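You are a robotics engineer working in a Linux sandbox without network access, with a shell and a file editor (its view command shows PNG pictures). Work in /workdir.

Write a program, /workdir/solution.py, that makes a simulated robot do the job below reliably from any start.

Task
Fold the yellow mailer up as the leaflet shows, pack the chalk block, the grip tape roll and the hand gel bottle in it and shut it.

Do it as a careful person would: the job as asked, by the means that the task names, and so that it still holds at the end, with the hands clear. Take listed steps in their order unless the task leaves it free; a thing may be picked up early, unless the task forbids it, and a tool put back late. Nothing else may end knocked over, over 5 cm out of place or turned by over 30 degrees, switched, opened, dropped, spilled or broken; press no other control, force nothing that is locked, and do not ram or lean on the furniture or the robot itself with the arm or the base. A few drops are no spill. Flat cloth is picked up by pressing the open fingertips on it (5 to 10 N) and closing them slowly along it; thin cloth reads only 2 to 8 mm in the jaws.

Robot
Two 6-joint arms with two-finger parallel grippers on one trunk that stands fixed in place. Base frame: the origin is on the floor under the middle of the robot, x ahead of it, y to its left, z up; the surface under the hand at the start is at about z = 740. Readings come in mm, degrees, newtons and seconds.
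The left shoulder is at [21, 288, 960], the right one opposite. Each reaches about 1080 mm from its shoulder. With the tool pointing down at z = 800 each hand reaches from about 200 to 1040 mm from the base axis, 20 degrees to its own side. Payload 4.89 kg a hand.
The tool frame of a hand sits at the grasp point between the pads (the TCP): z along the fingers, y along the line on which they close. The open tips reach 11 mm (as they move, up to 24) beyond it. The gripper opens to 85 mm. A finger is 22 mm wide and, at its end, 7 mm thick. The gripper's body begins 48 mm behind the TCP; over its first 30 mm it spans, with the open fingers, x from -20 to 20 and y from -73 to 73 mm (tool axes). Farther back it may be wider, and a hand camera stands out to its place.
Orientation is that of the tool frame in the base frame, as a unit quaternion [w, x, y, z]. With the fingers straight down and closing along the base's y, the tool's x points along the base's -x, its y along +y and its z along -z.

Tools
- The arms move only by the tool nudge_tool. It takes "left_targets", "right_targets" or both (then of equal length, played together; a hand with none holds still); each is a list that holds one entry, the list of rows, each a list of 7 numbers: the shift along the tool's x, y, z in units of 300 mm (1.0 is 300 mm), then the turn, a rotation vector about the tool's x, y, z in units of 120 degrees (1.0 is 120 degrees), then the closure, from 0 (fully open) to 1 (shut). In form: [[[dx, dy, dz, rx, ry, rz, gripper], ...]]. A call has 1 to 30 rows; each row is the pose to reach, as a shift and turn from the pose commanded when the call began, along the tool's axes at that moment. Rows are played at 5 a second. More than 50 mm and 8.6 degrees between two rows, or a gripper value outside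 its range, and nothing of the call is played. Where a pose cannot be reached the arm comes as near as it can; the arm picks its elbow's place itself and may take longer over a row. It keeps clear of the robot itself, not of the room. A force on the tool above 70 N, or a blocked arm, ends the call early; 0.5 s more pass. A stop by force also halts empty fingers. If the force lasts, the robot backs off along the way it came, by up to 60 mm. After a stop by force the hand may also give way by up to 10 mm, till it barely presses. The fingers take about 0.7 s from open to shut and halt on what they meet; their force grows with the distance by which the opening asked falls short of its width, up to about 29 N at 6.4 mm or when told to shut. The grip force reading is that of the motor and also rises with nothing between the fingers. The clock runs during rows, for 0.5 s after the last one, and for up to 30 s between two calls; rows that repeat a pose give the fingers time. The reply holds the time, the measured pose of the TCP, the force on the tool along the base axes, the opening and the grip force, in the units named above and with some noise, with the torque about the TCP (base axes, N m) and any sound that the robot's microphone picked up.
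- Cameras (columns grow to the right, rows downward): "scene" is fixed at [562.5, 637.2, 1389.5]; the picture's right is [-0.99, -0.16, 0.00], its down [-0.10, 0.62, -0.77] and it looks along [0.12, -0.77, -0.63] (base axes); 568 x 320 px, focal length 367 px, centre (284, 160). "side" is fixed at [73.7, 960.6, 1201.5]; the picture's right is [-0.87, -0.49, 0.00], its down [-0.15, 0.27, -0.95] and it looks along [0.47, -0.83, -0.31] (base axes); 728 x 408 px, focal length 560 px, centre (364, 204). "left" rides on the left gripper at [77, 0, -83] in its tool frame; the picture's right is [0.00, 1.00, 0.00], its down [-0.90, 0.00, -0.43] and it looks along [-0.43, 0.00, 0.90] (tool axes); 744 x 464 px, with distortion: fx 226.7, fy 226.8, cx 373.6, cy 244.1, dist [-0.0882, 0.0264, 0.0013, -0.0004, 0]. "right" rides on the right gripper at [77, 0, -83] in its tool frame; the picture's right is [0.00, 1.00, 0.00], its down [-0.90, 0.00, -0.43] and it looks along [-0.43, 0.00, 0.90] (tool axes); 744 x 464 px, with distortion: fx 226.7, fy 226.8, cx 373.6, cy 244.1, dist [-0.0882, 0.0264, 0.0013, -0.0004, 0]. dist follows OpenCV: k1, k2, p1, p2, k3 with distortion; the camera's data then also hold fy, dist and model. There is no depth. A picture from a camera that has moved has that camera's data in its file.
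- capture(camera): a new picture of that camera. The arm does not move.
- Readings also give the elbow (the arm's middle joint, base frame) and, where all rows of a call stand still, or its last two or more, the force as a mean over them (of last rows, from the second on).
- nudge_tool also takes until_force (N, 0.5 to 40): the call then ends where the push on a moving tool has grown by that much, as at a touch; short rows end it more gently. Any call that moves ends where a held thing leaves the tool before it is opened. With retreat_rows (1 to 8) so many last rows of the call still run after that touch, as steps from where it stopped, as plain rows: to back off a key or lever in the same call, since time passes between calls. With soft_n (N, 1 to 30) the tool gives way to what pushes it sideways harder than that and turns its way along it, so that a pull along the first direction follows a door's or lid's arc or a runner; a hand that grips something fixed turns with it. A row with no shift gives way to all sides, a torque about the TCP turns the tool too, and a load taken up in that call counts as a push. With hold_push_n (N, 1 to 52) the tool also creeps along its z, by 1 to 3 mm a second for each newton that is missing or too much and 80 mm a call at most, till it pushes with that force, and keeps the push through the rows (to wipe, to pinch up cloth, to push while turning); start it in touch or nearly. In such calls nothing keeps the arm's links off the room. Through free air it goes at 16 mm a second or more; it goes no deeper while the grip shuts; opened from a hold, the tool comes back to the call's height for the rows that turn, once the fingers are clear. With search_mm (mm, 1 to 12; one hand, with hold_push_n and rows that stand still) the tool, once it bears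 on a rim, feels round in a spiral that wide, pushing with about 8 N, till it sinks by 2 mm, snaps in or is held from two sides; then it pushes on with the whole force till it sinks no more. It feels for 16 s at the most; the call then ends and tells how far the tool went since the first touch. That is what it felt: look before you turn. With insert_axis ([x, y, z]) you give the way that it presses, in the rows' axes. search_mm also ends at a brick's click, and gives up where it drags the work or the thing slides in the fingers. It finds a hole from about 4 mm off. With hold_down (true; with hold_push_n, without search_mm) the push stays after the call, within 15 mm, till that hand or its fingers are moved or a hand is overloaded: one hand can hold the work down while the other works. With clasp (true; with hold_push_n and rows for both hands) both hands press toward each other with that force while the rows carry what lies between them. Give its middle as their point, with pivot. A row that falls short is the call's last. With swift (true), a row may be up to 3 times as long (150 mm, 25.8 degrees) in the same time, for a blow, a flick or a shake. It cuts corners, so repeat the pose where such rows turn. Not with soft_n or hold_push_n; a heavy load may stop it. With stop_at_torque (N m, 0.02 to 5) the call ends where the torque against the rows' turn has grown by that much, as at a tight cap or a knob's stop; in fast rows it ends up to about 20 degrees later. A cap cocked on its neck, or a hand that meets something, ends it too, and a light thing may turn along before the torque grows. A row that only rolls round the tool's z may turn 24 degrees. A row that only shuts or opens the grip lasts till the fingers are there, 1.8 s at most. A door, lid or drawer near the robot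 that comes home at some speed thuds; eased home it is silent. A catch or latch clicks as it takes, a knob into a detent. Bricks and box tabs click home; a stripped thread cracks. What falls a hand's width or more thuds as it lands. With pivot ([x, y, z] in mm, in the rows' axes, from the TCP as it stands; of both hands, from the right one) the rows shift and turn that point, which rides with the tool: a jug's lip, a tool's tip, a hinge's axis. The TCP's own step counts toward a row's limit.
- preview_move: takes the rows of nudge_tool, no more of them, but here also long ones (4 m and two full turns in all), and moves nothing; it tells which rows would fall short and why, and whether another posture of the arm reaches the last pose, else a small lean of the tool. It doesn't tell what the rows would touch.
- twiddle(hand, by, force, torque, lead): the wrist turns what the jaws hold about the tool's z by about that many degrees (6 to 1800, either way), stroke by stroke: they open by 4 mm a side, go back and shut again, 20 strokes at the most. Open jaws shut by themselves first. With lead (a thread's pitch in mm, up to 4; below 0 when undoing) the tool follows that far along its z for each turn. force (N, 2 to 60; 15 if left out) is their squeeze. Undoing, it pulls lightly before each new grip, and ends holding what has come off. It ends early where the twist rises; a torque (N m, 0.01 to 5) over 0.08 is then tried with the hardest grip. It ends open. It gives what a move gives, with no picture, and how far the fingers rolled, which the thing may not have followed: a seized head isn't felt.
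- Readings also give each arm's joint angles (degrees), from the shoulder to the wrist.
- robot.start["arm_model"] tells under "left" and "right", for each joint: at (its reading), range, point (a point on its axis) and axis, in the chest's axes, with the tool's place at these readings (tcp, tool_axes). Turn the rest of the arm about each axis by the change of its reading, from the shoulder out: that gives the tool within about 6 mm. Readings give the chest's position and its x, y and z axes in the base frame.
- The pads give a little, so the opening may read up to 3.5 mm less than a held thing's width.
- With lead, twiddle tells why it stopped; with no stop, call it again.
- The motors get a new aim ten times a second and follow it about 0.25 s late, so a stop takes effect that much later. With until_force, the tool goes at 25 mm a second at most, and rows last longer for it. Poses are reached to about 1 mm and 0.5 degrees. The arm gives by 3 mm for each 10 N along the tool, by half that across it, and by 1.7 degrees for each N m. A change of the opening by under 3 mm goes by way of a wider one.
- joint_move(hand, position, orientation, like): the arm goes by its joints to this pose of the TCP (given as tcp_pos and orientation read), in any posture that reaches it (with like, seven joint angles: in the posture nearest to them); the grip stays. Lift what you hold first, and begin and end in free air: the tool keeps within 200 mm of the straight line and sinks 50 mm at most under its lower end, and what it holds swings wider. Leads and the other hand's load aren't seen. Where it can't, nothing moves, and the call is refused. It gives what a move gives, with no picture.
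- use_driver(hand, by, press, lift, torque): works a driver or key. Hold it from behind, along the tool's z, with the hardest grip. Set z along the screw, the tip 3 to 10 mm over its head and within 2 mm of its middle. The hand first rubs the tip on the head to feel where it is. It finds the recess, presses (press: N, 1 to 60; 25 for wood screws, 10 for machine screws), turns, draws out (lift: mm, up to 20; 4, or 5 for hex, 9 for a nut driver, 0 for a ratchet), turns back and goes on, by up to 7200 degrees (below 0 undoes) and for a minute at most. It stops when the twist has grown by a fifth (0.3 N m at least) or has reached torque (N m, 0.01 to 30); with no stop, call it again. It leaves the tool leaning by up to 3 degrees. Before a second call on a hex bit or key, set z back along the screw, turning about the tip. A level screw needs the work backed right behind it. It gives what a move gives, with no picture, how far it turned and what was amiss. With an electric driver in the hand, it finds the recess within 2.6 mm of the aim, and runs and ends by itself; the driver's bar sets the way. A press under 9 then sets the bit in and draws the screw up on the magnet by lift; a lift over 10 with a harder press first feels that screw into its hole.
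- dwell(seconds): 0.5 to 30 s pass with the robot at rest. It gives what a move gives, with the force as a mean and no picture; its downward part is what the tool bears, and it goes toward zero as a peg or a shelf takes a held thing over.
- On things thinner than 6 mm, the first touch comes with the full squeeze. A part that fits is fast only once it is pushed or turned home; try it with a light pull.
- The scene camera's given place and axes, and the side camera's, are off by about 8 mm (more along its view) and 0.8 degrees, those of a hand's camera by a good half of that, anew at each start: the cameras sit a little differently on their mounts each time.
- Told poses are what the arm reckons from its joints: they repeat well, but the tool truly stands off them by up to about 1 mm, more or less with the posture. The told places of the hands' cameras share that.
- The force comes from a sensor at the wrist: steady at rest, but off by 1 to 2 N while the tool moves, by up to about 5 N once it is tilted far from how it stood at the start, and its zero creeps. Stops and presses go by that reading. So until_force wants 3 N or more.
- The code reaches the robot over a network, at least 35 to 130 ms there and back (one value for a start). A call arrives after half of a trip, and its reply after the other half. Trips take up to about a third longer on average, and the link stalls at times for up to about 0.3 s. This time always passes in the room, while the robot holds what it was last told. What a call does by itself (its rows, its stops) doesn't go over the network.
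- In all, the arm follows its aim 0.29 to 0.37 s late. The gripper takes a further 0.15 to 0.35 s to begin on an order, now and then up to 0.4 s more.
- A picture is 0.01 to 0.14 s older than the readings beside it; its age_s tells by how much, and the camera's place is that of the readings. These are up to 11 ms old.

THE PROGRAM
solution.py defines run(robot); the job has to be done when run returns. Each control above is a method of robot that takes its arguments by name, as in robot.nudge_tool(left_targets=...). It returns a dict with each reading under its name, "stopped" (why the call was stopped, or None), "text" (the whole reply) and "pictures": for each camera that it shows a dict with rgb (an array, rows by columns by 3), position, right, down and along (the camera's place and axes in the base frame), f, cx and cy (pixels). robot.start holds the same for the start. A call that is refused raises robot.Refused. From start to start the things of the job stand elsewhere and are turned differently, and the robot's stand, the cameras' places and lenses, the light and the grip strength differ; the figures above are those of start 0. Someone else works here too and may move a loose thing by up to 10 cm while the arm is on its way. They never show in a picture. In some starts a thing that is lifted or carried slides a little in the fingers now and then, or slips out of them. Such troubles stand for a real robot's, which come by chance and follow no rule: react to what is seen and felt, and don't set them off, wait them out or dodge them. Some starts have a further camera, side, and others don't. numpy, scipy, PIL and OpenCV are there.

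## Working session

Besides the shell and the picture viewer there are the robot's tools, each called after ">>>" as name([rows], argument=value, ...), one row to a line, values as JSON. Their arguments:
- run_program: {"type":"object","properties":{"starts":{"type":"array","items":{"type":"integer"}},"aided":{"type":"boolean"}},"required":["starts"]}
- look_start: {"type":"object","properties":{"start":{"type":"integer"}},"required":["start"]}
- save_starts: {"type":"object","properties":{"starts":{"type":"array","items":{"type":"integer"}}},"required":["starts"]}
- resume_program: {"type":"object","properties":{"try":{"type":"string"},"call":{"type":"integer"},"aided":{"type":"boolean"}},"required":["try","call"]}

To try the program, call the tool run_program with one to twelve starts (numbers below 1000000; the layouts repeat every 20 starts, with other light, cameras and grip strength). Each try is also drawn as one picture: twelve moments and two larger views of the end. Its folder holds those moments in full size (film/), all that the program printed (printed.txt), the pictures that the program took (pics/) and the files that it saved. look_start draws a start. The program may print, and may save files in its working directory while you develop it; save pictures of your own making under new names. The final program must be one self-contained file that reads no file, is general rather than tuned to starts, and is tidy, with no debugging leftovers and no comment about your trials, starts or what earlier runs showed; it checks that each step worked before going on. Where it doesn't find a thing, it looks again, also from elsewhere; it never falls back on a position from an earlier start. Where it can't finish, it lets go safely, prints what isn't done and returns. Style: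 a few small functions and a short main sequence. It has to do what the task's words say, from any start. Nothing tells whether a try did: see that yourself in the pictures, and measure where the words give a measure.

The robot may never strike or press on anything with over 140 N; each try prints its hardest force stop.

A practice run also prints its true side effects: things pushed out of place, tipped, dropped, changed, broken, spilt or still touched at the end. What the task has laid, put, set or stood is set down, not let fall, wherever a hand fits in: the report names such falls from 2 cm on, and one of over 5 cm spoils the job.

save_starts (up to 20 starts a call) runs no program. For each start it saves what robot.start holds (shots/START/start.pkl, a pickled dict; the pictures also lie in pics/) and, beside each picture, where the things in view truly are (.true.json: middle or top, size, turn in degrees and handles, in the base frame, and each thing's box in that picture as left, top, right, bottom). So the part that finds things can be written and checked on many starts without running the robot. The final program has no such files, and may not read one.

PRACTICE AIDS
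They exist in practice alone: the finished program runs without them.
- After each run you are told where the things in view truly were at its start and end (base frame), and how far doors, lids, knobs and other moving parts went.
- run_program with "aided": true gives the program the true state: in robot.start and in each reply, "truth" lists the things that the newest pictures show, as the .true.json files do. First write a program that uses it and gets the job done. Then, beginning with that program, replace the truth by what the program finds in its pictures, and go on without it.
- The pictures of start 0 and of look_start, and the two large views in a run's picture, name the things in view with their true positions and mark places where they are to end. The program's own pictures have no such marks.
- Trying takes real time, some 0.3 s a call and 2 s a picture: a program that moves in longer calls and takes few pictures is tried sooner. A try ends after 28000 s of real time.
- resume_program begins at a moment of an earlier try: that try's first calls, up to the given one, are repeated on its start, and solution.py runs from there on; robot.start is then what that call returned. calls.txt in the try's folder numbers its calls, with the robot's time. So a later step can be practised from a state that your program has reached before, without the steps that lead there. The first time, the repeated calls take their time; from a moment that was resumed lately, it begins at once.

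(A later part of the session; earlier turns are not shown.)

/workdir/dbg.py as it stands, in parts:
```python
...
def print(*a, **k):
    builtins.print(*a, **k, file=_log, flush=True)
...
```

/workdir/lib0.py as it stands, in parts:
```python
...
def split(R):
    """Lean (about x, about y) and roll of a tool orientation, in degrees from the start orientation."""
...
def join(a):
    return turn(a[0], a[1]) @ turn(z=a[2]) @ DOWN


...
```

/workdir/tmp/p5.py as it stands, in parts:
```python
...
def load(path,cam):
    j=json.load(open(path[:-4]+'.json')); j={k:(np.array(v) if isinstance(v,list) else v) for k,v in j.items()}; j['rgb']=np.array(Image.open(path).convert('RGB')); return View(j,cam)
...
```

```bash
cd /workdir; python3 - <<'E'
import glob,json,os
for r in sorted(glob.glob('runs/057_start*')):
    fs=sorted(glob.glob(r+'/pics/*.png'))
    seq=[os.path.basename(f)[:-4].split('_') for f in fs]
    # single right pictures (not preceded by a left with number-1)
    out=[]
    nums={(int(n),c) for n,c in seq}
    for n,c in seq:
        n=int(n)
        if c=='right' and (n-1,'left') not in nums and n>150:
            j=json.load(open(f'{r}/pics/{n:03d}_right.json'))
            out.append(f"{n}:{[round(v) for v in j['position']]}")
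    print(r[-3:],len(out),' '.join(out))
E
```

```text
105 8 205:[816, 45, 903] 221:[548, 180, 934] 223:[677, -157, 901] 240:[548, 179, 933] 242:[697, -148, 899] 255:[549, 176, 933] 266:[526, -1, 986] 281:[415, -22, 944]
121 8 208:[846, -186, 903] 224:[596, 121, 934] 227:[847, -246, 900] 243:[595, 122, 933] 245:[640, -175, 899] 258:[595, 119, 933] 269:[566, -61, 987] 284:[454, -79, 943]
124 8 197:[766, -261, 904] 213:[498, 41, 934] 215:[614, -284, 900] 231:[498, 42, 933] 234:[743, -58, 899] 247:[499, 37, 933] 257:[475, -143, 987] 273:[363, -164, 943]
127 11 202:[790, -84, 904] 213:[555, 162, 934] 215:[712, -72, 1074] 217:[792, -90, 903] 233:[553, 162, 934] 236:[606, -82, 900] 252:[552, 164, 933] 254:[803, -169, 899] 267:[553, 159, 933] 278:[529, -18, 987] 293:[417, -39, 944]
130 8 197:[513, -89, 904] 214:[470, 180, 934] 216:[608, -80, 899] 232:[471, 183, 933] 234:[738, -99, 899] 247:[471, 180, 933] 258:[444, 2, 986] 273:[331, -16, 943]
132 8 201:[890, -143, 903] 217:[597, 60, 934] 220:[832, -78, 894] 236:[597, 61, 933] 238:[723, -217, 900] 251:[599, 57, 933] 262:[574, -121, 986] 277:[462, -140, 943]
137 8 195:[776, -250, 903] 211:[598, 20, 933] 214:[657, -350, 900] 230:[598, 21, 933] 232:[902, -148, 872] 245:[599, 17, 933] 256:[577, -164, 986] 271:[465, -184, 943]
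143 10 219:[695, -183, 904] 235:[494, 139, 934] 237:[526, -148, 900] 252:[496, 139, 934] 254:[499, 125, 902] 266:[494, 141, 933] 268:[740, -146, 901] 281:[495, 137, 933] 292:[469, -43, 987] 307:[356, -61, 943]
146 9 219:[579, -250, 903] 235:[547, 160, 933] 237:[587, -60, 900] 239:[548, -114, 899] 255:[547, 161, 933] 257:[739, -210, 899] 270:[547, 157, 933] 281:[523, -23, 987] 296:[410, -42, 944]
147 10 207:[790, -86, 903] 224:[548, 159, 933] 226:[606, -81, 900] 242:[547, 160, 933] 244:[803, -172, 900] 255:[549, 158, 934] 257:[641, -151, 900] 270:[549, 157, 932] 281:[525, -20, 986] 296:[413, -40, 944]
165 9 202:[816, 44, 903] 219:[549, 177, 933] 221:[684, -154, 904] 223:[675, -159, 899] 239:[549, 180, 933] 242:[697, -148, 900] 254:[550, 176, 933] 265:[526, -4, 986] 281:[414, -24, 942]
167 10 204:[789, -86, 903] 210:[791, -86, 903] 212:[834, -27, 884] 228:[550, 162, 933] 230:[606, -81, 900] 246:[550, 161, 933] 249:[804, -171, 899] 261:[550, 158, 933] 272:[526, -20, 986] 288:[414, -40, 943]
```

```bash
cd /workdir; rm -f tmp/c/*; c(){ s=$1; shift; for n in "$@"; do cp runs/057_start$s/pics/${n}_right.png tmp/c/${s}_$n.png; done; }; c 127 202 213 215 217; c 143 237 252 254 266; c 147 244 255 257 270; c 167 204 210 212 228; ./sheet 'tmp/c/*.png' 4 400 130 60 620 420
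```

```text
(no output)
```

View /workdir/tmp/sheet.png

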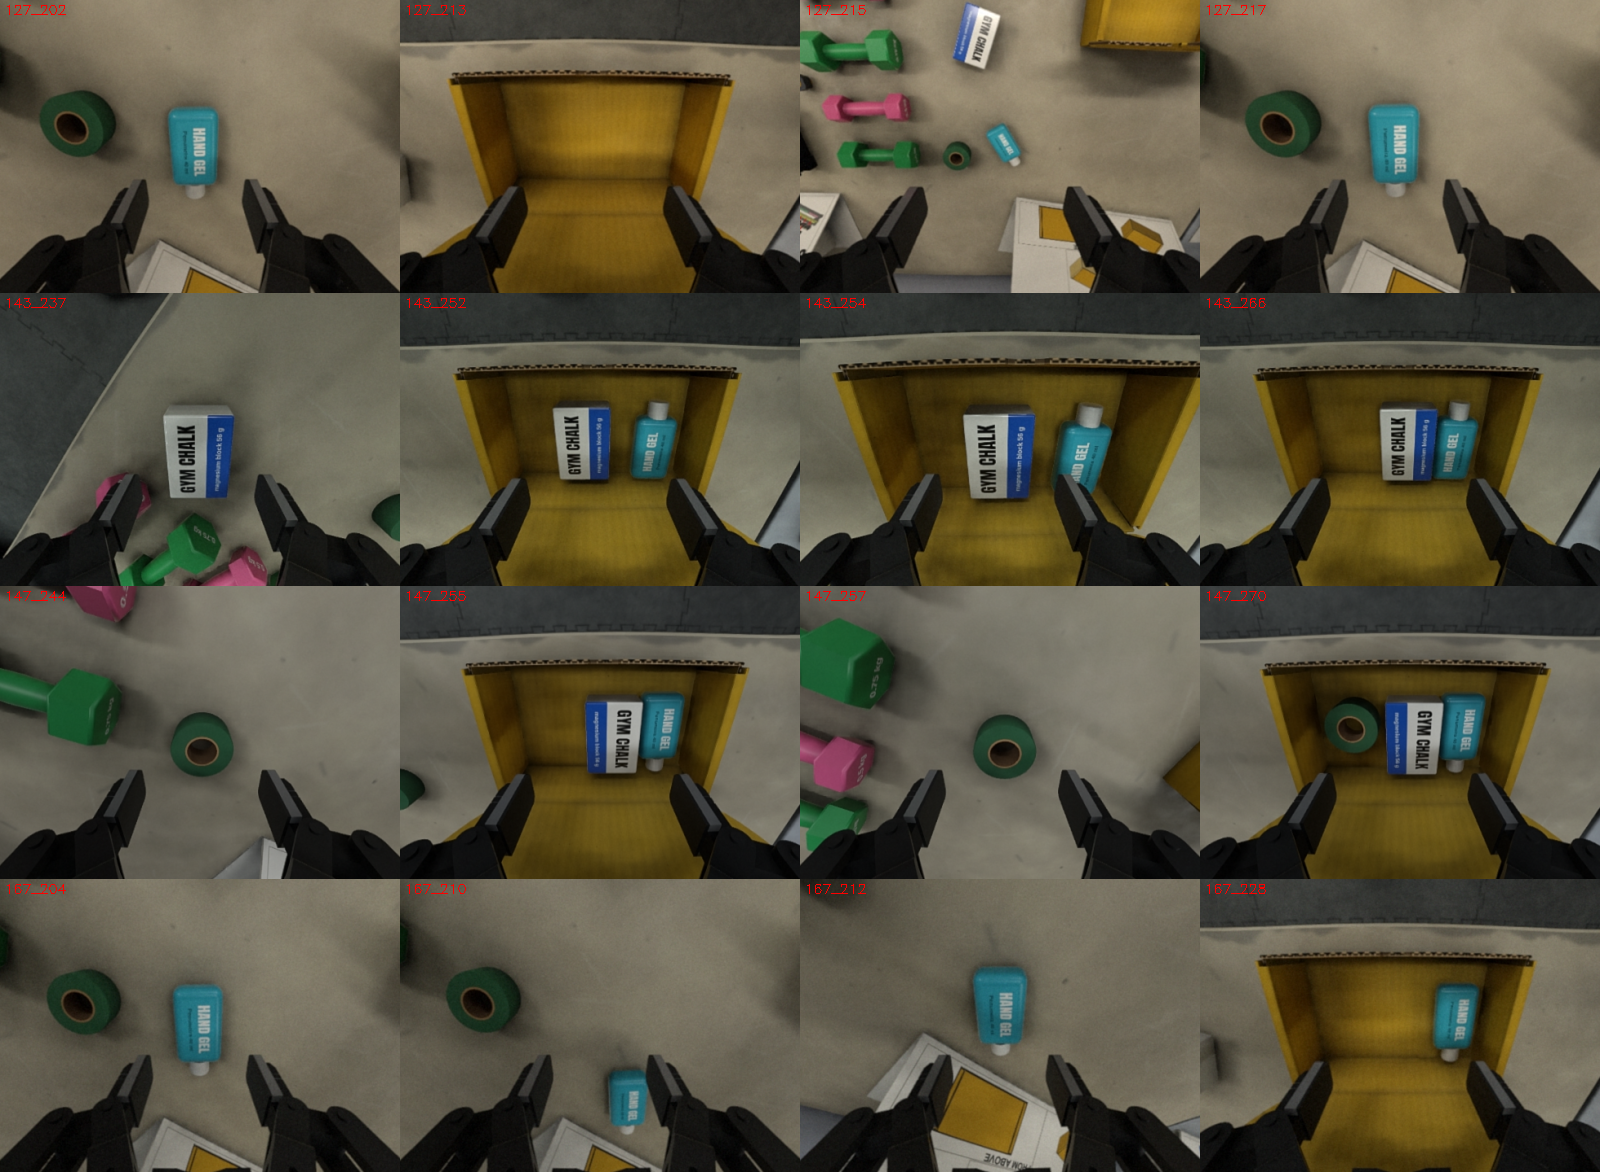

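>>> run_program(starts=[200,202,208,209,211,213,214,215,216,218,219,221])

```text
start 200: the program ran to its end; ended at 615 s after 278 calls; force stops 0; side effects: none; picture: runs/058_start200/film.png
truly, at the start (base frame, mm): yellow mailer middle [641.0, -12.0, 741.0], turned 57.0 degrees; chalk block middle [600.0, -236.0, 755.0], turned -159.0 degrees; yellow mailer inside top [638.0, -10.0, 743.0], turned 57.0 degrees; grip tape roll middle [454.0, -252.0, 752.0], turned 126.0 degrees; hand gel bottle middle [739.0, -265.0, 751.0], turned 152.0 degrees; vinyl hand weight middle [544.0, -490.0, 764.0], turned 0.0 degrees; vinyl hand weight middle [632.0, -490.0, 761.0], turned 0.0 degrees; yellow mailer back wall middle [568.0, 35.0, 741.0], turned to -0.0 degrees (shut 90.0, open 0.0); yellow mailer lid middle [496.0, 81.0, 741.0], turned to -0.0 degrees (shut 90.0, open 0.0); vinyl hand weight middle [456.0, -490.0, 761.0], turned 0.0 degrees; yellow mailer right lid wing middle [553.0, 172.0, 741.0], turned to 0.0 degrees (shut 90.0, open 0.0); yellow mailer right back ear middle [634.0, 136.0, 741.0], turned to 0.0 degrees (shut 90.0, open 0.0); vinyl hand weight middle [720.0, -490.0, 764.0], turned 0.0 degrees; thumb nut middle [588.0, -604.0, 749.0], turned -90.0 degrees; yellow mailer tuck flap middle [428.0, 124.0, 741.0], turned to -0.0 degrees (shut 90.0, open 0.0); thumb nut middle [500.0, -604.0, 749.0], turned -90.0 degrees
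truly, at the end (base frame, mm): yellow mailer middle [564.0, 21.0, 741.0], turned -90.0 degrees; chalk block middle [572.0, 30.0, 758.0], turned -180.0 degrees; yellow mailer inside top [568.0, 21.0, 743.0], turned -90.0 degrees; grip tape roll middle [562.0, -29.0, 755.0], turned -166.0 degrees; hand gel bottle middle [573.0, 77.0, 754.0], turned 180.0 degrees; yellow mailer right wall top middle [564.0, -75.0, 797.0], turned to 86.3 degrees (shut 90.0, open 0.0); yellow mailer left wall top middle [564.0, 116.0, 797.0], turned to 86.5 degrees (shut 90.0, open 0.0); yellow mailer right front ear middle [528.0, -75.0, 770.0], turned to 89.5 degrees (shut 90.0, open 0.0); yellow mailer left front ear middle [528.0, 116.0, 770.0], turned to 89.5 degrees (shut 90.0, open 0.0); yellow mailer right outer wall middle [564.0, -78.0, 769.0], turned to 89.5 degrees (shut 90.0, open 0.0); yellow mailer left outer wall middle [564.0, 119.0, 769.0], turned to 89.5 degrees (shut 90.0, open 0.0); yellow mailer right inner wall middle [564.0, -71.0, 770.0], turned to 93.0 degrees (shut 90.0, open 0.0); yellow mailer left inner wall middle [564.0, 112.0, 770.0], turned to 92.7 degrees (shut 90.0, open 0.0); yellow mailer right lid wing middle [566.0, -66.0, 775.0], turned to 90.1 degrees (shut 90.0, open 0.0); yellow mailer left lid wing middle [566.0, 108.0, 775.0], turned to 89.8 degrees (shut 90.0, open 0.0); yellow mailer right back ear middle [598.0, -75.0, 769.0], turned to 89.5 degrees (shut 90.0, open 0.0)
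truly, parts that move: yellow mailer back wall turns from 90 (shut) to 0 (open) degrees: -0 at the start, -0.3 to 147.8 on the way, 87.7 at the end; yellow mailer lid turns from 90 (shut) to 0 (open) degrees: -0 at the start, -5.1 to 93.4 on the way, 93.4 at the end; yellow mailer right lid wing turns from 90 (shut) to 0 (open) degrees: 0 at the start, -10.1 to 157.3 on the way, 90.1 at the end; yellow mailer right back ear turns from 90 (shut) to 0 (open) degrees: 0 at the start, -27.8 to 146 on the way, 89.5 at the end; yellow mailer tuck flap turns from 90 (shut) to 0 (open) degrees: -0 at the start, -0 to 111.9 on the way, 85.4 at the end; yellow mailer left outer wall turns from 90 (shut) to 0 (open) degrees: -0 at the start, -0 to 90.5 on the way, 89.5 at the end; yellow mailer left wall top turns from 90 (shut) to 0 (open) degrees: 0 at the start, 0 to 98.2 on the way, 86.5 at the end; yellow mailer left front ear turns from 90 (shut) to 0 (open) degrees: -0 at the start, -38.5 to 145.3 on the way, 89.5 at the end
The mailer is folded, packed and shut.

start 202: the program ran to its end; ended at 605 s after 272 calls; force stops 0; side effects: none; picture: runs/058_start202/film.png
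truly, at the start (base frame, mm): yellow mailer middle [547.0, 188.0, 741.0], turned -98.0 degrees; chalk block middle [816.0, -147.0, 755.0], turned 84.0 degrees; yellow mailer inside top [551.0, 187.0, 743.0], turned -98.0 degrees; grip tape roll middle [683.0, -44.0, 752.0], turned -45.0 degrees; hand gel bottle middle [630.0, -189.0, 751.0], turned -89.0 degrees; vinyl hand weight middle [594.0, -340.0, 764.0], turned 0.0 degrees; vinyl hand weight middle [682.0, -340.0, 761.0], turned 0.0 degrees; yellow mailer left back ear middle [649.0, 295.0, 741.0], turned to 0.0 degrees (shut 90.0, open 0.0); yellow mailer left lid wing middle [734.0, 269.0, 741.0], turned to 0.0 degrees (shut 90.0, open 0.0); vinyl hand weight middle [506.0, -340.0, 761.0], turned 0.0 degrees; yellow mailer left wall top middle [570.0, 343.0, 741.0], turned to 0.0 degrees (shut 90.0, open 0.0); yellow mailer left inner wall middle [574.0, 373.0, 741.0], turned to 0.0 degrees (shut 90.0, open 0.0); yellow mailer left outer wall middle [566.0, 313.0, 741.0], turned to -0.0 degrees (shut 90.0, open 0.0); vinyl hand weight middle [770.0, -340.0, 764.0], turned 0.0 degrees; scrap tray middle [666.0, 515.0, 752.0], turned -90.0 degrees; yellow mailer back wall middle [633.0, 175.0, 741.0], turned to -0.0 degrees (shut 90.0, open 0.0)
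truly, at the end (base frame, mm): yellow mailer middle [565.0, 198.0, 741.0], turned -91.0 degrees; chalk block middle [577.0, 208.0, 758.0], turned -1.0 degrees; yellow mailer inside top [569.0, 198.0, 743.0], turned -91.0 degrees; grip tape roll middle [563.0, 149.0, 755.0], turned 26.0 degrees; hand gel bottle middle [577.0, 256.0, 754.0], turned 179.0 degrees; yellow mailer right wall top middle [564.0, 103.0, 797.0], turned to 85.5 degrees (shut 90.0, open 0.0); yellow mailer left wall top middle [567.0, 293.0, 797.0], turned to 87.1 degrees (shut 90.0, open 0.0); yellow mailer right front ear middle [529.0, 104.0, 770.0], turned to 89.5 degrees (shut 90.0, open 0.0); yellow mailer left front ear middle [532.0, 294.0, 770.0], turned to 89.5 degrees (shut 90.0, open 0.0); yellow mailer right outer wall middle [564.0, 100.0, 769.0], turned to 89.5 degrees (shut 90.0, open 0.0); yellow mailer left outer wall middle [567.0, 297.0, 769.0], turned to 89.5 degrees (shut 90.0, open 0.0); yellow mailer right lid wing middle [565.0, 111.0, 776.0], turned to 90.2 degrees (shut 90.0, open 0.0); yellow mailer right inner wall middle [564.0, 107.0, 770.0], turned to 93.7 degrees (shut 90.0, open 0.0); yellow mailer left lid wing middle [567.0, 286.0, 776.0], turned to 89.1 degrees (shut 90.0, open 0.0); yellow mailer left inner wall middle [567.0, 290.0, 770.0], turned to 92.2 degrees (shut 90.0, open 0.0); yellow mailer right back ear middle [597.0, 103.0, 768.0], turned to 89.5 degrees (shut 90.0, open 0.0)
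truly, parts that move: yellow mailer left back ear turns from 90 (shut) to 0 (open) degrees: 0 at the start, -27.8 to 143.6 on the way, 89.5 at the end; yellow mailer left lid wing turns from 90 (shut) to 0 (open) degrees: 0 at the start, 0 to 155.7 on the way, 89.1 at the end; yellow mailer left wall top turns from 90 (shut) to 0 (open) degrees: 0 at the start, 0 to 97.9 on the way, 87.1 at the end; yellow mailer left inner wall turns from 90 (shut) to 0 (open) degrees: 0 at the start, 0 to 109.1 on the way, 92.2 at the end; yellow mailer left outer wall turns from 90 (shut) to 0 (open) degrees: -0 at the start, -0 to 90.5 on the way, 89.5 at the end; yellow mailer back wall turns from 90 (shut) to 0 (open) degrees: -0 at the start, -0.3 to 148 on the way, 89.7 at the end; yellow mailer right back ear turns from 90 (shut) to 0 (open) degrees: 0 at the start, -27.8 to 145.6 on the way, 89.5 at the end; yellow mailer right outer wall turns from 90 (shut) to 0 (open) degrees: -0 at the start, -0.2 to 90.5 on the way, 89.5 at the end
The mailer is folded, packed and shut.

start 208: the program ran to its end; ended at 652 s after 292 calls; force stops 0; side effects: none; picture: runs/058_start208/film.png
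truly, at the start (base frame, mm): yellow mailer middle [533.0, 141.0, 741.0], turned -99.0 degrees; chalk block middle [615.0, -193.0, 755.0], turned -151.0 degrees; yellow mailer inside top [537.0, 140.0, 743.0], turned -99.0 degrees; grip tape roll middle [647.0, -72.0, 752.0], turned -41.0 degrees; hand gel bottle middle [784.0, -107.0, 751.0], turned -82.0 degrees; vinyl hand weight middle [682.0, -340.0, 761.0], turned 0.0 degrees; vinyl hand weight middle [594.0, -340.0, 764.0], turned 0.0 degrees; yellow mailer back wall middle [619.0, 127.0, 741.0], turned to -0.0 degrees (shut 90.0, open 0.0); vinyl hand weight middle [770.0, -340.0, 764.0], turned 0.0 degrees; yellow mailer left outer wall middle [553.0, 265.0, 741.0], turned to -0.0 degrees (shut 90.0, open 0.0); yellow mailer left back ear middle [637.0, 246.0, 741.0], turned to 0.0 degrees (shut 90.0, open 0.0); yellow mailer left wall top middle [558.0, 296.0, 741.0], turned to 0.0 degrees (shut 90.0, open 0.0); yellow mailer front wall middle [448.0, 155.0, 741.0], turned to 0.0 degrees (shut 90.0, open 0.0); yellow mailer left front ear middle [469.0, 274.0, 741.0], turned to -0.0 degrees (shut 90.0, open 0.0); yellow mailer left inner wall middle [563.0, 326.0, 741.0], turned to 0.0 degrees (shut 90.0, open 0.0); yellow mailer lid middle [702.0, 113.0, 741.0], turned to -0.0 degrees (shut 90.0, open 0.0)
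truly, at the end (base frame, mm): yellow mailer middle [569.0, 182.0, 741.0], turned -90.0 degrees; chalk block middle [578.0, 192.0, 758.0], turned 180.0 degrees; yellow mailer inside top [573.0, 182.0, 743.0], turned -90.0 degrees; grip tape roll middle [567.0, 132.0, 755.0], turned 66.0 degrees; hand gel bottle middle [578.0, 241.0, 763.0], turned 1.0 degrees; yellow mailer right wall top middle [568.0, 86.0, 797.0], turned to 86.1 degrees (shut 90.0, open 0.0); yellow mailer left wall top middle [569.0, 277.0, 797.0], turned to 85.5 degrees (shut 90.0, open 0.0); yellow mailer right front ear middle [533.0, 87.0, 770.0], turned to 89.5 degrees (shut 90.0, open 0.0); yellow mailer left front ear middle [534.0, 277.0, 770.0], turned to 89.5 degrees (shut 90.0, open 0.0); yellow mailer right outer wall middle [568.0, 83.0, 769.0], turned to 89.5 degrees (shut 90.0, open 0.0); yellow mailer left outer wall middle [569.0, 280.0, 769.0], turned to 89.5 degrees (shut 90.0, open 0.0); yellow mailer right lid wing middle [571.0, 94.0, 776.0], turned to 88.8 degrees (shut 90.0, open 0.0); yellow mailer right inner wall middle [568.0, 90.0, 770.0], turned to 93.1 degrees (shut 90.0, open 0.0); yellow mailer left lid wing middle [572.0, 269.0, 776.0], turned to 88.8 degrees (shut 90.0, open 0.0); yellow mailer left inner wall middle [569.0, 273.0, 770.0], turned to 93.7 degrees (shut 90.0, open 0.0); yellow mailer right back ear middle [602.0, 86.0, 769.0], turned to 89.5 degrees (shut 90.0, open 0.0)
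truly, parts that move: yellow mailer back wall turns from 90 (shut) to 0 (open) degrees: -0 at the start, -0.3 to 147.2 on the way, 87.4 at the end; yellow mailer left outer wall turns from 90 (shut) to 0 (open) degrees: -0 at the start, -0 to 90.5 on the way, 89.5 at the end; yellow mailer left back ear turns from 90 (shut) to 0 (open) degrees: 0 at the start, -26.9 to 144.5 on the way, 89.5 at the end; yellow mailer left wall top turns from 90 (shut) to 0 (open) degrees: 0 at the start, 0 to 97.7 on the way, 85.5 at the end; yellow mailer front wall turns from 90 (shut) to 0 (open) degrees: 0 at the start, 0 to 146.9 on the way, 85.6 at the end; yellow mailer left front ear turns from 90 (shut) to 0 (open) degrees: -0 at the start, -28.2 to 145.3 on the way, 89.5 at the end; yellow mailer left inner wall turns from 90 (shut) to 0 (open) degrees: 0 at the start, 0 to 110.2 on the way, 93.7 at the end; yellow mailer lid turns from 90 (shut) to 0 (open) degrees: -0 at the start, -4.8 to 93.2 on the way, 93.2 at the end
The mailer is folded, packed and shut.

start 209: the program ran to its end; ended at 571 s after 265 calls; force stops 0; side effects: none; picture: runs/058_start209/film.png
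truly, at the start (base frame, mm): yellow mailer middle [668.0, 82.0, 741.0], turned -118.0 degrees; chalk block middle [600.0, -215.0, 755.0], turned 135.0 degrees; yellow mailer inside top [672.0, 80.0, 743.0], turned -118.0 degrees; grip tape roll middle [724.0, -269.0, 752.0], turned 72.0 degrees; hand gel bottle middle [897.0, -203.0, 751.0], turned 165.0 degrees; vinyl hand weight middle [606.0, -440.0, 761.0], turned 0.0 degrees; vinyl hand weight middle [694.0, -440.0, 764.0], turned 0.0 degrees; yellow mailer front wall middle [592.0, 123.0, 741.0], turned to 0.0 degrees (shut 90.0, open 0.0); yellow mailer right inner wall middle [579.0, -83.0, 741.0], turned to 0.0 degrees (shut 90.0, open 0.0); yellow mailer right front ear middle [535.0, 16.0, 741.0], turned to -0.0 degrees (shut 90.0, open 0.0); yellow mailer left front ear middle [651.0, 229.0, 741.0], turned to -0.0 degrees (shut 90.0, open 0.0); yellow mailer right wall top middle [593.0, -56.0, 741.0], turned to 0.0 degrees (shut 90.0, open 0.0); vinyl hand weight middle [782.0, -440.0, 761.0], turned 0.0 degrees; yellow mailer right back ear middle [685.0, -65.0, 741.0], turned to 0.0 degrees (shut 90.0, open 0.0); yellow mailer right outer wall middle [608.0, -29.0, 741.0], turned to -0.0 degrees (shut 90.0, open 0.0); yellow mailer left outer wall middle [728.0, 193.0, 741.0], turned to -0.0 degrees (shut 90.0, open 0.0)
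truly, at the end (base frame, mm): yellow mailer middle [621.0, 38.0, 741.0], turned -91.0 degrees; chalk block middle [629.0, 47.0, 758.0], turned 180.0 degrees; yellow mailer inside top [625.0, 38.0, 743.0], turned -91.0 degrees; grip tape roll middle [617.0, -14.0, 755.0], turned 148.0 degrees; hand gel bottle middle [632.0, 95.0, 754.0], turned 178.0 degrees; yellow mailer right wall top middle [620.0, -57.0, 797.0], turned to 87.6 degrees (shut 90.0, open 0.0); yellow mailer left wall top middle [622.0, 133.0, 797.0], turned to 87.2 degrees (shut 90.0, open 0.0); yellow mailer left front ear middle [586.0, 134.0, 770.0], turned to 89.5 degrees (shut 90.0, open 0.0); yellow mailer right front ear middle [584.0, -57.0, 770.0], turned to 89.5 degrees (shut 90.0, open 0.0); yellow mailer right outer wall middle [620.0, -60.0, 769.0], turned to 89.5 degrees (shut 90.0, open 0.0); yellow mailer left outer wall middle [622.0, 137.0, 769.0], turned to 89.5 degrees (shut 90.0, open 0.0); yellow mailer right inner wall middle [620.0, -53.0, 770.0], turned to 91.6 degrees (shut 90.0, open 0.0); yellow mailer left inner wall middle [622.0, 129.0, 770.0], turned to 92.1 degrees (shut 90.0, open 0.0); yellow mailer right lid wing middle [622.0, -49.0, 774.0], turned to 88.9 degrees (shut 90.0, open 0.0); yellow mailer left lid wing middle [624.0, 125.0, 774.0], turned to 88.9 degrees (shut 90.0, open 0.0); yellow mailer right back ear middle [653.0, -57.0, 768.0], turned to 89.5 degrees (shut 90.0, open 0.0)
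truly, parts that move: yellow mailer front wall turns from 90 (shut) to 0 (open) degrees: 0 at the start, -0.1 to 146.7 on the way, 84.3 at the end; yellow mailer right inner wall turns from 90 (shut) to 0 (open) degrees: 0 at the start, 0 to 106.8 on the way, 91.6 at the end; yellow mailer right front ear turns from 90 (shut) to 0 (open) degrees: -0 at the start, -27.9 to 146.7 on the way, 89.5 at the end; yellow mailer left front ear turns from 90 (shut) to 0 (open) degrees: -0 at the start, -27.9 to 144.9 on the way, 89.5 at the end; yellow mailer right wall top turns from 90 (shut) to 0 (open) degrees: 0 at the start, 0 to 97.7 on the way, 87.6 at the end; yellow mailer right back ear turns from 90 (shut) to 0 (open) degrees: 0 at the start, -28 to 144.8 on the way, 89.5 at the end; yellow mailer right outer wall turns from 90 (shut) to 0 (open) degrees: -0 at the start, -0.2 to 90.5 on the way, 89.5 at the end; yellow mailer left outer wall turns from 90 (shut) to 0 (open) degrees: -0 at the start, -0 to 90.5 on the way, 89.5 at the end
The mailer is folded, packed and shut.

start 211: the program ran to its end; ended at 592 s after 264 calls; force stops 0; side effects: none; picture: runs/058_start211/film.png
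truly, at the start (base frame, mm): yellow mailer middle [618.0, 84.0, 741.0], turned -75.0 degrees; chalk block middle [555.0, -212.0, 755.0], turned -133.0 degrees; yellow mailer inside top [622.0, 85.0, 743.0], turned -75.0 degrees; grip tape roll middle [730.0, -186.0, 752.0], turned -83.0 degrees; hand gel bottle middle [870.0, -125.0, 751.0], turned -121.0 degrees; yellow mailer left back ear middle [668.0, 223.0, 741.0], turned to 0.0 degrees (shut 90.0, open 0.0); yellow mailer left outer wall middle [584.0, 205.0, 741.0], turned to -0.0 degrees (shut 90.0, open 0.0); yellow mailer left wall top middle [576.0, 235.0, 741.0], turned to 0.0 degrees (shut 90.0, open 0.0); yellow mailer left inner wall middle [568.0, 264.0, 741.0], turned to 0.0 degrees (shut 90.0, open 0.0); yellow mailer back wall middle [701.0, 107.0, 741.0], turned to -0.0 degrees (shut 90.0, open 0.0); yellow mailer left lid wing middle [756.0, 233.0, 741.0], turned to 0.0 degrees (shut 90.0, open 0.0); vinyl hand weight middle [594.0, -440.0, 764.0], turned 0.0 degrees; vinyl hand weight middle [682.0, -440.0, 761.0], turned 0.0 degrees; yellow mailer left front ear middle [504.0, 178.0, 741.0], turned to -0.0 degrees (shut 90.0, open 0.0); yellow mailer lid middle [783.0, 129.0, 741.0], turned to -0.0 degrees (shut 90.0, open 0.0); vinyl hand weight middle [506.0, -440.0, 761.0], turned 0.0 degrees
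truly, at the end (base frame, mm): yellow mailer middle [567.0, 39.0, 741.0], turned -90.0 degrees; chalk block middle [576.0, 49.0, 758.0], turned 180.0 degrees; yellow mailer inside top [571.0, 39.0, 743.0], turned -90.0 degrees; grip tape roll middle [564.0, -10.0, 755.0], turned -13.0 degrees; hand gel bottle middle [576.0, 97.0, 754.0], turned 180.0 degrees; yellow mailer right wall top middle [566.0, -56.0, 797.0], turned to 86.9 degrees (shut 90.0, open 0.0); yellow mailer left wall top middle [567.0, 135.0, 797.0], turned to 86.5 degrees (shut 90.0, open 0.0); yellow mailer right front ear middle [531.0, -56.0, 770.0], turned to 89.5 degrees (shut 90.0, open 0.0); yellow mailer left front ear middle [532.0, 135.0, 770.0], turned to 89.5 degrees (shut 90.0, open 0.0); yellow mailer right outer wall middle [566.0, -59.0, 769.0], turned to 89.5 degrees (shut 90.0, open 0.0); yellow mailer left outer wall middle [567.0, 138.0, 769.0], turned to 89.5 degrees (shut 90.0, open 0.0); yellow mailer right lid wing middle [568.0, -48.0, 776.0], turned to 89.3 degrees (shut 90.0, open 0.0); yellow mailer right inner wall middle [566.0, -52.0, 770.0], turned to 92.3 degrees (shut 90.0, open 0.0); yellow mailer left lid wing middle [569.0, 127.0, 776.0], turned to 88.8 degrees (shut 90.0, open 0.0); yellow mailer left inner wall middle [567.0, 131.0, 770.0], turned to 92.7 degrees (shut 90.0, open 0.0); yellow mailer right back ear middle [600.0, -56.0, 769.0], turned to 89.5 degrees (shut 90.0, open 0.0)
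truly, parts that move: yellow mailer left back ear turns from 90 (shut) to 0 (open) degrees: 0 at the start, -28.1 to 143.6 on the way, 89.5 at the end; yellow mailer left outer wall turns from 90 (shut) to 0 (open) degrees: -0 at the start, -0 to 90.5 on the way, 89.5 at the end; yellow mailer left wall top turns from 90 (shut) to 0 (open) degrees: 0 at the start, 0 to 97.8 on the way, 86.5 at the end; yellow mailer left inner wall turns from 90 (shut) to 0 (open) degrees: 0 at the start, 0 to 109.6 on the way, 92.7 at the end; yellow mailer back wall turns from 90 (shut) to 0 (open) degrees: -0 at the start, -0.5 to 148.1 on the way, 87.9 at the end; yellow mailer left lid wing turns from 90 (shut) to 0 (open) degrees: 0 at the start, 0 to 153.5 on the way, 88.8 at the end; yellow mailer left front ear turns from 90 (shut) to 0 (open) degrees: -0 at the start, -32.5 to 144.5 on the way, 89.5 at the end; yellow mailer lid turns from 90 (shut) to 0 (open) degrees: -0 at the start, -4.9 to 92.9 on the way, 92.9 at the end
The mailer is folded, packed and shut.

start 213: the program ran to its end; ended at 580 s after 260 calls; force stops 0; side effects: none; picture: runs/058_start213/film.png
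truly, at the start (base frame, mm): yellow mailer middle [727.0, 62.0, 741.0], turned -74.0 degrees; chalk block middle [694.0, -302.0, 755.0], turned -5.0 degrees; yellow mailer inside top [731.0, 63.0, 743.0], turned -74.0 degrees; grip tape roll middle [923.0, -282.0, 752.0], turned -81.0 degrees; hand gel bottle middle [824.0, -198.0, 751.0], turned 158.0 degrees; yellow mailer left front ear middle [612.0, 155.0, 741.0], turned to -0.0 degrees (shut 90.0, open 0.0); vinyl hand weight middle [606.0, -440.0, 761.0], turned 0.0 degrees; yellow mailer front wall middle [645.0, 38.0, 741.0], turned to 0.0 degrees (shut 90.0, open 0.0); yellow mailer left outer wall middle [693.0, 183.0, 741.0], turned to -0.0 degrees (shut 90.0, open 0.0); yellow mailer left wall top middle [684.0, 213.0, 741.0], turned to 0.0 degrees (shut 90.0, open 0.0); yellow mailer left inner wall middle [676.0, 242.0, 741.0], turned to 0.0 degrees (shut 90.0, open 0.0); vinyl hand weight middle [694.0, -440.0, 764.0], turned 0.0 degrees; yellow mailer left back ear middle [776.0, 201.0, 741.0], turned to 0.0 degrees (shut 90.0, open 0.0); yellow mailer right front ear middle [679.0, -78.0, 741.0], turned to -0.0 degrees (shut 90.0, open 0.0); thumb nut middle [650.0, -554.0, 749.0], turned -90.0 degrees; yellow mailer back wall middle [811.0, 86.0, 741.0], turned to -0.0 degrees (shut 90.0, open 0.0)
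truly, at the end (base frame, mm): yellow mailer middle [622.0, 17.0, 741.0], turned -90.0 degrees; chalk block middle [632.0, 27.0, 758.0], turned 1.0 degrees; yellow mailer inside top [626.0, 17.0, 743.0], turned -90.0 degrees; grip tape roll middle [621.0, -33.0, 755.0], turned 0.0 degrees; hand gel bottle middle [632.0, 75.0, 754.0], turned -179.0 degrees; yellow mailer right wall top middle [623.0, -78.0, 797.0], turned to 85.8 degrees (shut 90.0, open 0.0); yellow mailer left wall top middle [622.0, 112.0, 797.0], turned to 86.2 degrees (shut 90.0, open 0.0); yellow mailer right front ear middle [587.0, -78.0, 770.0], turned to 89.5 degrees (shut 90.0, open 0.0); yellow mailer left front ear middle [586.0, 112.0, 770.0], turned to 89.5 degrees (shut 90.0, open 0.0); yellow mailer right outer wall middle [623.0, -82.0, 769.0], turned to 89.5 degrees (shut 90.0, open 0.0); yellow mailer left outer wall middle [622.0, 116.0, 769.0], turned to 89.5 degrees (shut 90.0, open 0.0); yellow mailer right lid wing middle [624.0, -70.0, 776.0], turned to 91.0 degrees (shut 90.0, open 0.0); yellow mailer right inner wall middle [623.0, -74.0, 770.0], turned to 93.4 degrees (shut 90.0, open 0.0); yellow mailer left lid wing middle [623.0, 104.0, 776.0], turned to 90.4 degrees (shut 90.0, open 0.0); yellow mailer left inner wall middle [622.0, 108.0, 770.0], turned to 93.0 degrees (shut 90.0, open 0.0); yellow mailer right back ear middle [657.0, -78.0, 768.0], turned to 89.5 degrees (shut 90.0, open 0.0)
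truly, parts that move: yellow mailer left front ear turns from 90 (shut) to 0 (open) degrees: -0 at the start, -27.9 to 146.1 on the way, 89.5 at the end; yellow mailer front wall turns from 90 (shut) to 0 (open) degrees: 0 at the start, 0 to 146.8 on the way, 84.2 at the end; yellow mailer left outer wall turns from 90 (shut) to 0 (open) degrees: -0 at the start, -0 to 90.5 on the way, 89.5 at the end; yellow mailer left wall top turns from 90 (shut) to 0 (open) degrees: 0 at the start, 0 to 98.4 on the way, 86.2 at the end; yellow mailer left inner wall turns from 90 (shut) to 0 (open) degrees: 0 at the start, 0 to 109 on the way, 93 at the end; yellow mailer left back ear turns from 90 (shut) to 0 (open) degrees: 0 at the start, -27.9 to 144.5 on the way, 89.5 at the end; yellow mailer right front ear turns from 90 (shut) to 0 (open) degrees: -0 at the start, -27.9 to 147.4 on the way, 89.5 at the end; yellow mailer back wall turns from 90 (shut) to 0 (open) degrees: -0 at the start, -0.3 to 148.1 on the way, 89 at the end
The mailer is folded, packed and shut.

start 214: the program ran to its end; ended at 593 s after 268 calls; force stops 0; side effects: none; picture: runs/058_start214/film.png
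truly, at the start (base frame, mm): yellow mailer middle [550.0, 14.0, 741.0], turned -75.0 degrees; chalk block middle [453.0, -216.0, 755.0], turned 118.0 degrees; yellow mailer inside top [554.0, 15.0, 743.0], turned -75.0 degrees; grip tape roll middle [781.0, -125.0, 752.0], turned -128.0 degrees; hand gel bottle middle [555.0, -299.0, 751.0], turned 38.0 degrees; vinyl hand weight middle [544.0, -440.0, 764.0], turned 0.0 degrees; yellow mailer left back ear middle [601.0, 153.0, 741.0], turned to 0.0 degrees (shut 90.0, open 0.0); yellow mailer left wall top middle [510.0, 166.0, 741.0], turned to 0.0 degrees (shut 90.0, open 0.0); yellow mailer left inner wall middle [502.0, 195.0, 741.0], turned to 0.0 degrees (shut 90.0, open 0.0); yellow mailer left outer wall middle [518.0, 136.0, 741.0], turned to -0.0 degrees (shut 90.0, open 0.0); vinyl hand weight middle [456.0, -440.0, 761.0], turned 0.0 degrees; vinyl hand weight middle [632.0, -440.0, 761.0], turned 0.0 degrees; yellow mailer left lid wing middle [690.0, 163.0, 741.0], turned to 0.0 degrees (shut 90.0, open 0.0); yellow mailer right inner wall middle [599.0, -166.0, 741.0], turned to 0.0 degrees (shut 90.0, open 0.0); yellow mailer left front ear middle [437.0, 109.0, 741.0], turned to -0.0 degrees (shut 90.0, open 0.0); yellow mailer back wall middle [634.0, 37.0, 741.0], turned to -0.0 degrees (shut 90.0, open 0.0)
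truly, at the end (base frame, mm): yellow mailer middle [567.0, 38.0, 741.0], turned -90.0 degrees; chalk block middle [577.0, 48.0, 758.0], turned -180.0 degrees; yellow mailer inside top [571.0, 38.0, 743.0], turned -90.0 degrees; grip tape roll middle [565.0, -13.0, 755.0], turned -65.0 degrees; hand gel bottle middle [576.0, 96.0, 754.0], turned 1.0 degrees; yellow mailer right wall top middle [567.0, -58.0, 797.0], turned to 87.6 degrees (shut 90.0, open 0.0); yellow mailer left wall top middle [567.0, 133.0, 797.0], turned to 86.9 degrees (shut 90.0, open 0.0); yellow mailer right front ear middle [532.0, -58.0, 770.0], turned to 89.5 degrees (shut 90.0, open 0.0); yellow mailer left front ear middle [531.0, 133.0, 770.0], turned to 89.5 degrees (shut 90.0, open 0.0); yellow mailer right outer wall middle [567.0, -61.0, 769.0], turned to 89.5 degrees (shut 90.0, open 0.0); yellow mailer left outer wall middle [567.0, 136.0, 769.0], turned to 89.5 degrees (shut 90.0, open 0.0); yellow mailer right lid wing middle [568.0, -49.0, 776.0], turned to 90.0 degrees (shut 90.0, open 0.0); yellow mailer right inner wall middle [567.0, -54.0, 770.0], turned to 91.6 degrees (shut 90.0, open 0.0); yellow mailer left lid wing middle [568.0, 125.0, 776.0], turned to 89.1 degrees (shut 90.0, open 0.0); yellow mailer left inner wall middle [567.0, 129.0, 770.0], turned to 92.3 degrees (shut 90.0, open 0.0); yellow mailer right back ear middle [601.0, -57.0, 768.0], turned to 89.5 degrees (shut 90.0, open 0.0)
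truly, parts that move: yellow mailer left back ear turns from 90 (shut) to 0 (open) degrees: 0 at the start, -28.1 to 144.9 on the way, 89.5 at the end; yellow mailer left wall top turns from 90 (shut) to 0 (open) degrees: 0 at the start, 0 to 97.7 on the way, 86.9 at the end; yellow mailer left inner wall turns from 90 (shut) to 0 (open) degrees: 0 at the start, 0 to 109.9 on the way, 92.3 at the end; yellow mailer left outer wall turns from 90 (shut) to 0 (open) degrees: -0 at the start, -0 to 90.5 on the way, 89.5 at the end; yellow mailer left lid wing turns from 90 (shut) to 0 (open) degrees: 0 at the start, 0 to 155.8 on the way, 89.1 at the end; yellow mailer right inner wall turns from 90 (shut) to 0 (open) degrees: 0 at the start, 0 to 107.1 on the way, 91.6 at the end; yellow mailer left front ear turns from 90 (shut) to 0 (open) degrees: -0 at the start, -37.2 to 145.2 on the way, 89.5 at the end; yellow mailer back wall turns from 90 (shut) to 0 (open) degrees: -0 at the start, -0.3 to 148.1 on the way, 89.1 at the end
The mailer is folded, packed and shut.

start 215: the program ran to its end; ended at 590 s after 261 calls; force stops 0; side effects: none; picture: runs/058_start215/film.png
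truly, at the start (base frame, mm): yellow mailer middle [646.0, -13.0, 741.0], turned -73.0 degrees; chalk block middle [923.0, -355.0, 755.0], turned 84.0 degrees; yellow mailer inside top [650.0, -11.0, 743.0], turned -73.0 degrees; grip tape roll middle [811.0, -355.0, 752.0], turned 40.0 degrees; hand gel bottle middle [827.0, -229.0, 751.0], turned -38.0 degrees; yellow mailer left inner wall middle [592.0, 167.0, 741.0], turned to 0.0 degrees (shut 90.0, open 0.0); yellow mailer left wall top middle [601.0, 138.0, 741.0], turned to 0.0 degrees (shut 90.0, open 0.0); yellow mailer left back ear middle [693.0, 128.0, 741.0], turned to 0.0 degrees (shut 90.0, open 0.0); yellow mailer left outer wall middle [610.0, 108.0, 741.0], turned to -0.0 degrees (shut 90.0, open 0.0); yellow mailer left lid wing middle [781.0, 140.0, 741.0], turned to 0.0 degrees (shut 90.0, open 0.0); yellow mailer left front ear middle [530.0, 78.0, 741.0], turned to -0.0 degrees (shut 90.0, open 0.0); yellow mailer back wall middle [729.0, 13.0, 741.0], turned to -0.0 degrees (shut 90.0, open 0.0); scrap tray middle [766.0, 365.0, 752.0], turned -90.0 degrees; yellow mailer lid middle [810.0, 37.0, 741.0], turned to -0.0 degrees (shut 90.0, open 0.0); vinyl hand weight middle [606.0, -490.0, 761.0], turned 0.0 degrees; yellow mailer front wall middle [564.0, -38.0, 741.0], turned to 0.0 degrees (shut 90.0, open 0.0)
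truly, at the end (base frame, mm): yellow mailer middle [624.0, 22.0, 741.0], turned -90.0 degrees; chalk block middle [632.0, 32.0, 758.0], turned 0.0 degrees; yellow mailer inside top [628.0, 22.0, 743.0], turned -90.0 degrees; grip tape roll middle [622.0, -29.0, 755.0], turned 125.0 degrees; hand gel bottle middle [630.0, 79.0, 754.0], turned 2.0 degrees; yellow mailer right wall top middle [624.0, -73.0, 797.0], turned to 86.2 degrees (shut 90.0, open 0.0); yellow mailer left wall top middle [623.0, 117.0, 797.0], turned to 87.7 degrees (shut 90.0, open 0.0); yellow mailer right front ear middle [589.0, -73.0, 770.0], turned to 89.5 degrees (shut 90.0, open 0.0); yellow mailer left front ear middle [588.0, 117.0, 770.0], turned to 89.5 degrees (shut 90.0, open 0.0); yellow mailer right outer wall middle [624.0, -77.0, 769.0], turned to 89.5 degrees (shut 90.0, open 0.0); yellow mailer left outer wall middle [623.0, 120.0, 769.0], turned to 89.5 degrees (shut 90.0, open 0.0); yellow mailer right lid wing middle [625.0, -66.0, 776.0], turned to 88.8 degrees (shut 90.0, open 0.0); yellow mailer right inner wall middle [624.0, -70.0, 770.0], turned to 93.1 degrees (shut 90.0, open 0.0); yellow mailer left lid wing middle [624.0, 109.0, 776.0], turned to 88.8 degrees (shut 90.0, open 0.0); yellow mailer left inner wall middle [624.0, 113.0, 770.0], turned to 91.5 degrees (shut 90.0, open 0.0); yellow mailer right back ear middle [657.0, -73.0, 768.0], turned to 89.5 degrees (shut 90.0, open 0.0)
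truly, parts that move: yellow mailer left inner wall turns from 90 (shut) to 0 (open) degrees: 0 at the start, 0 to 108.8 on the way, 91.5 at the end; yellow mailer left wall top turns from 90 (shut) to 0 (open) degrees: 0 at the start, 0 to 98 on the way, 87.7 at the end; yellow mailer left back ear turns from 90 (shut) to 0 (open) degrees: 0 at the start, -27.8 to 144.2 on the way, 89.5 at the end; yellow mailer left outer wall turns from 90 (shut) to 0 (open) degrees: -0 at the start, -0 to 90.5 on the way, 89.5 at the end; yellow mailer left lid wing turns from 90 (shut) to 0 (open) degrees: 0 at the start, 0 to 154.9 on the way, 88.8 at the end; yellow mailer left front ear turns from 90 (shut) to 0 (open) degrees: -0 at the start, -28.1 to 146.3 on the way, 89.5 at the end; yellow mailer back wall turns from 90 (shut) to 0 (open) degrees: -0 at the start, -0.5 to 148 on the way, 89.3 at the end; yellow mailer lid turns from 90 (shut) to 0 (open) degrees: -0 at the start, -4.4 to 91 on the way, 90.9 at the end
The mailer is folded, packed and shut.

start 216: the program ran to its end; ended at 630 s after 286 calls; force stops 0; side effects: none; picture: runs/058_start216/film.png
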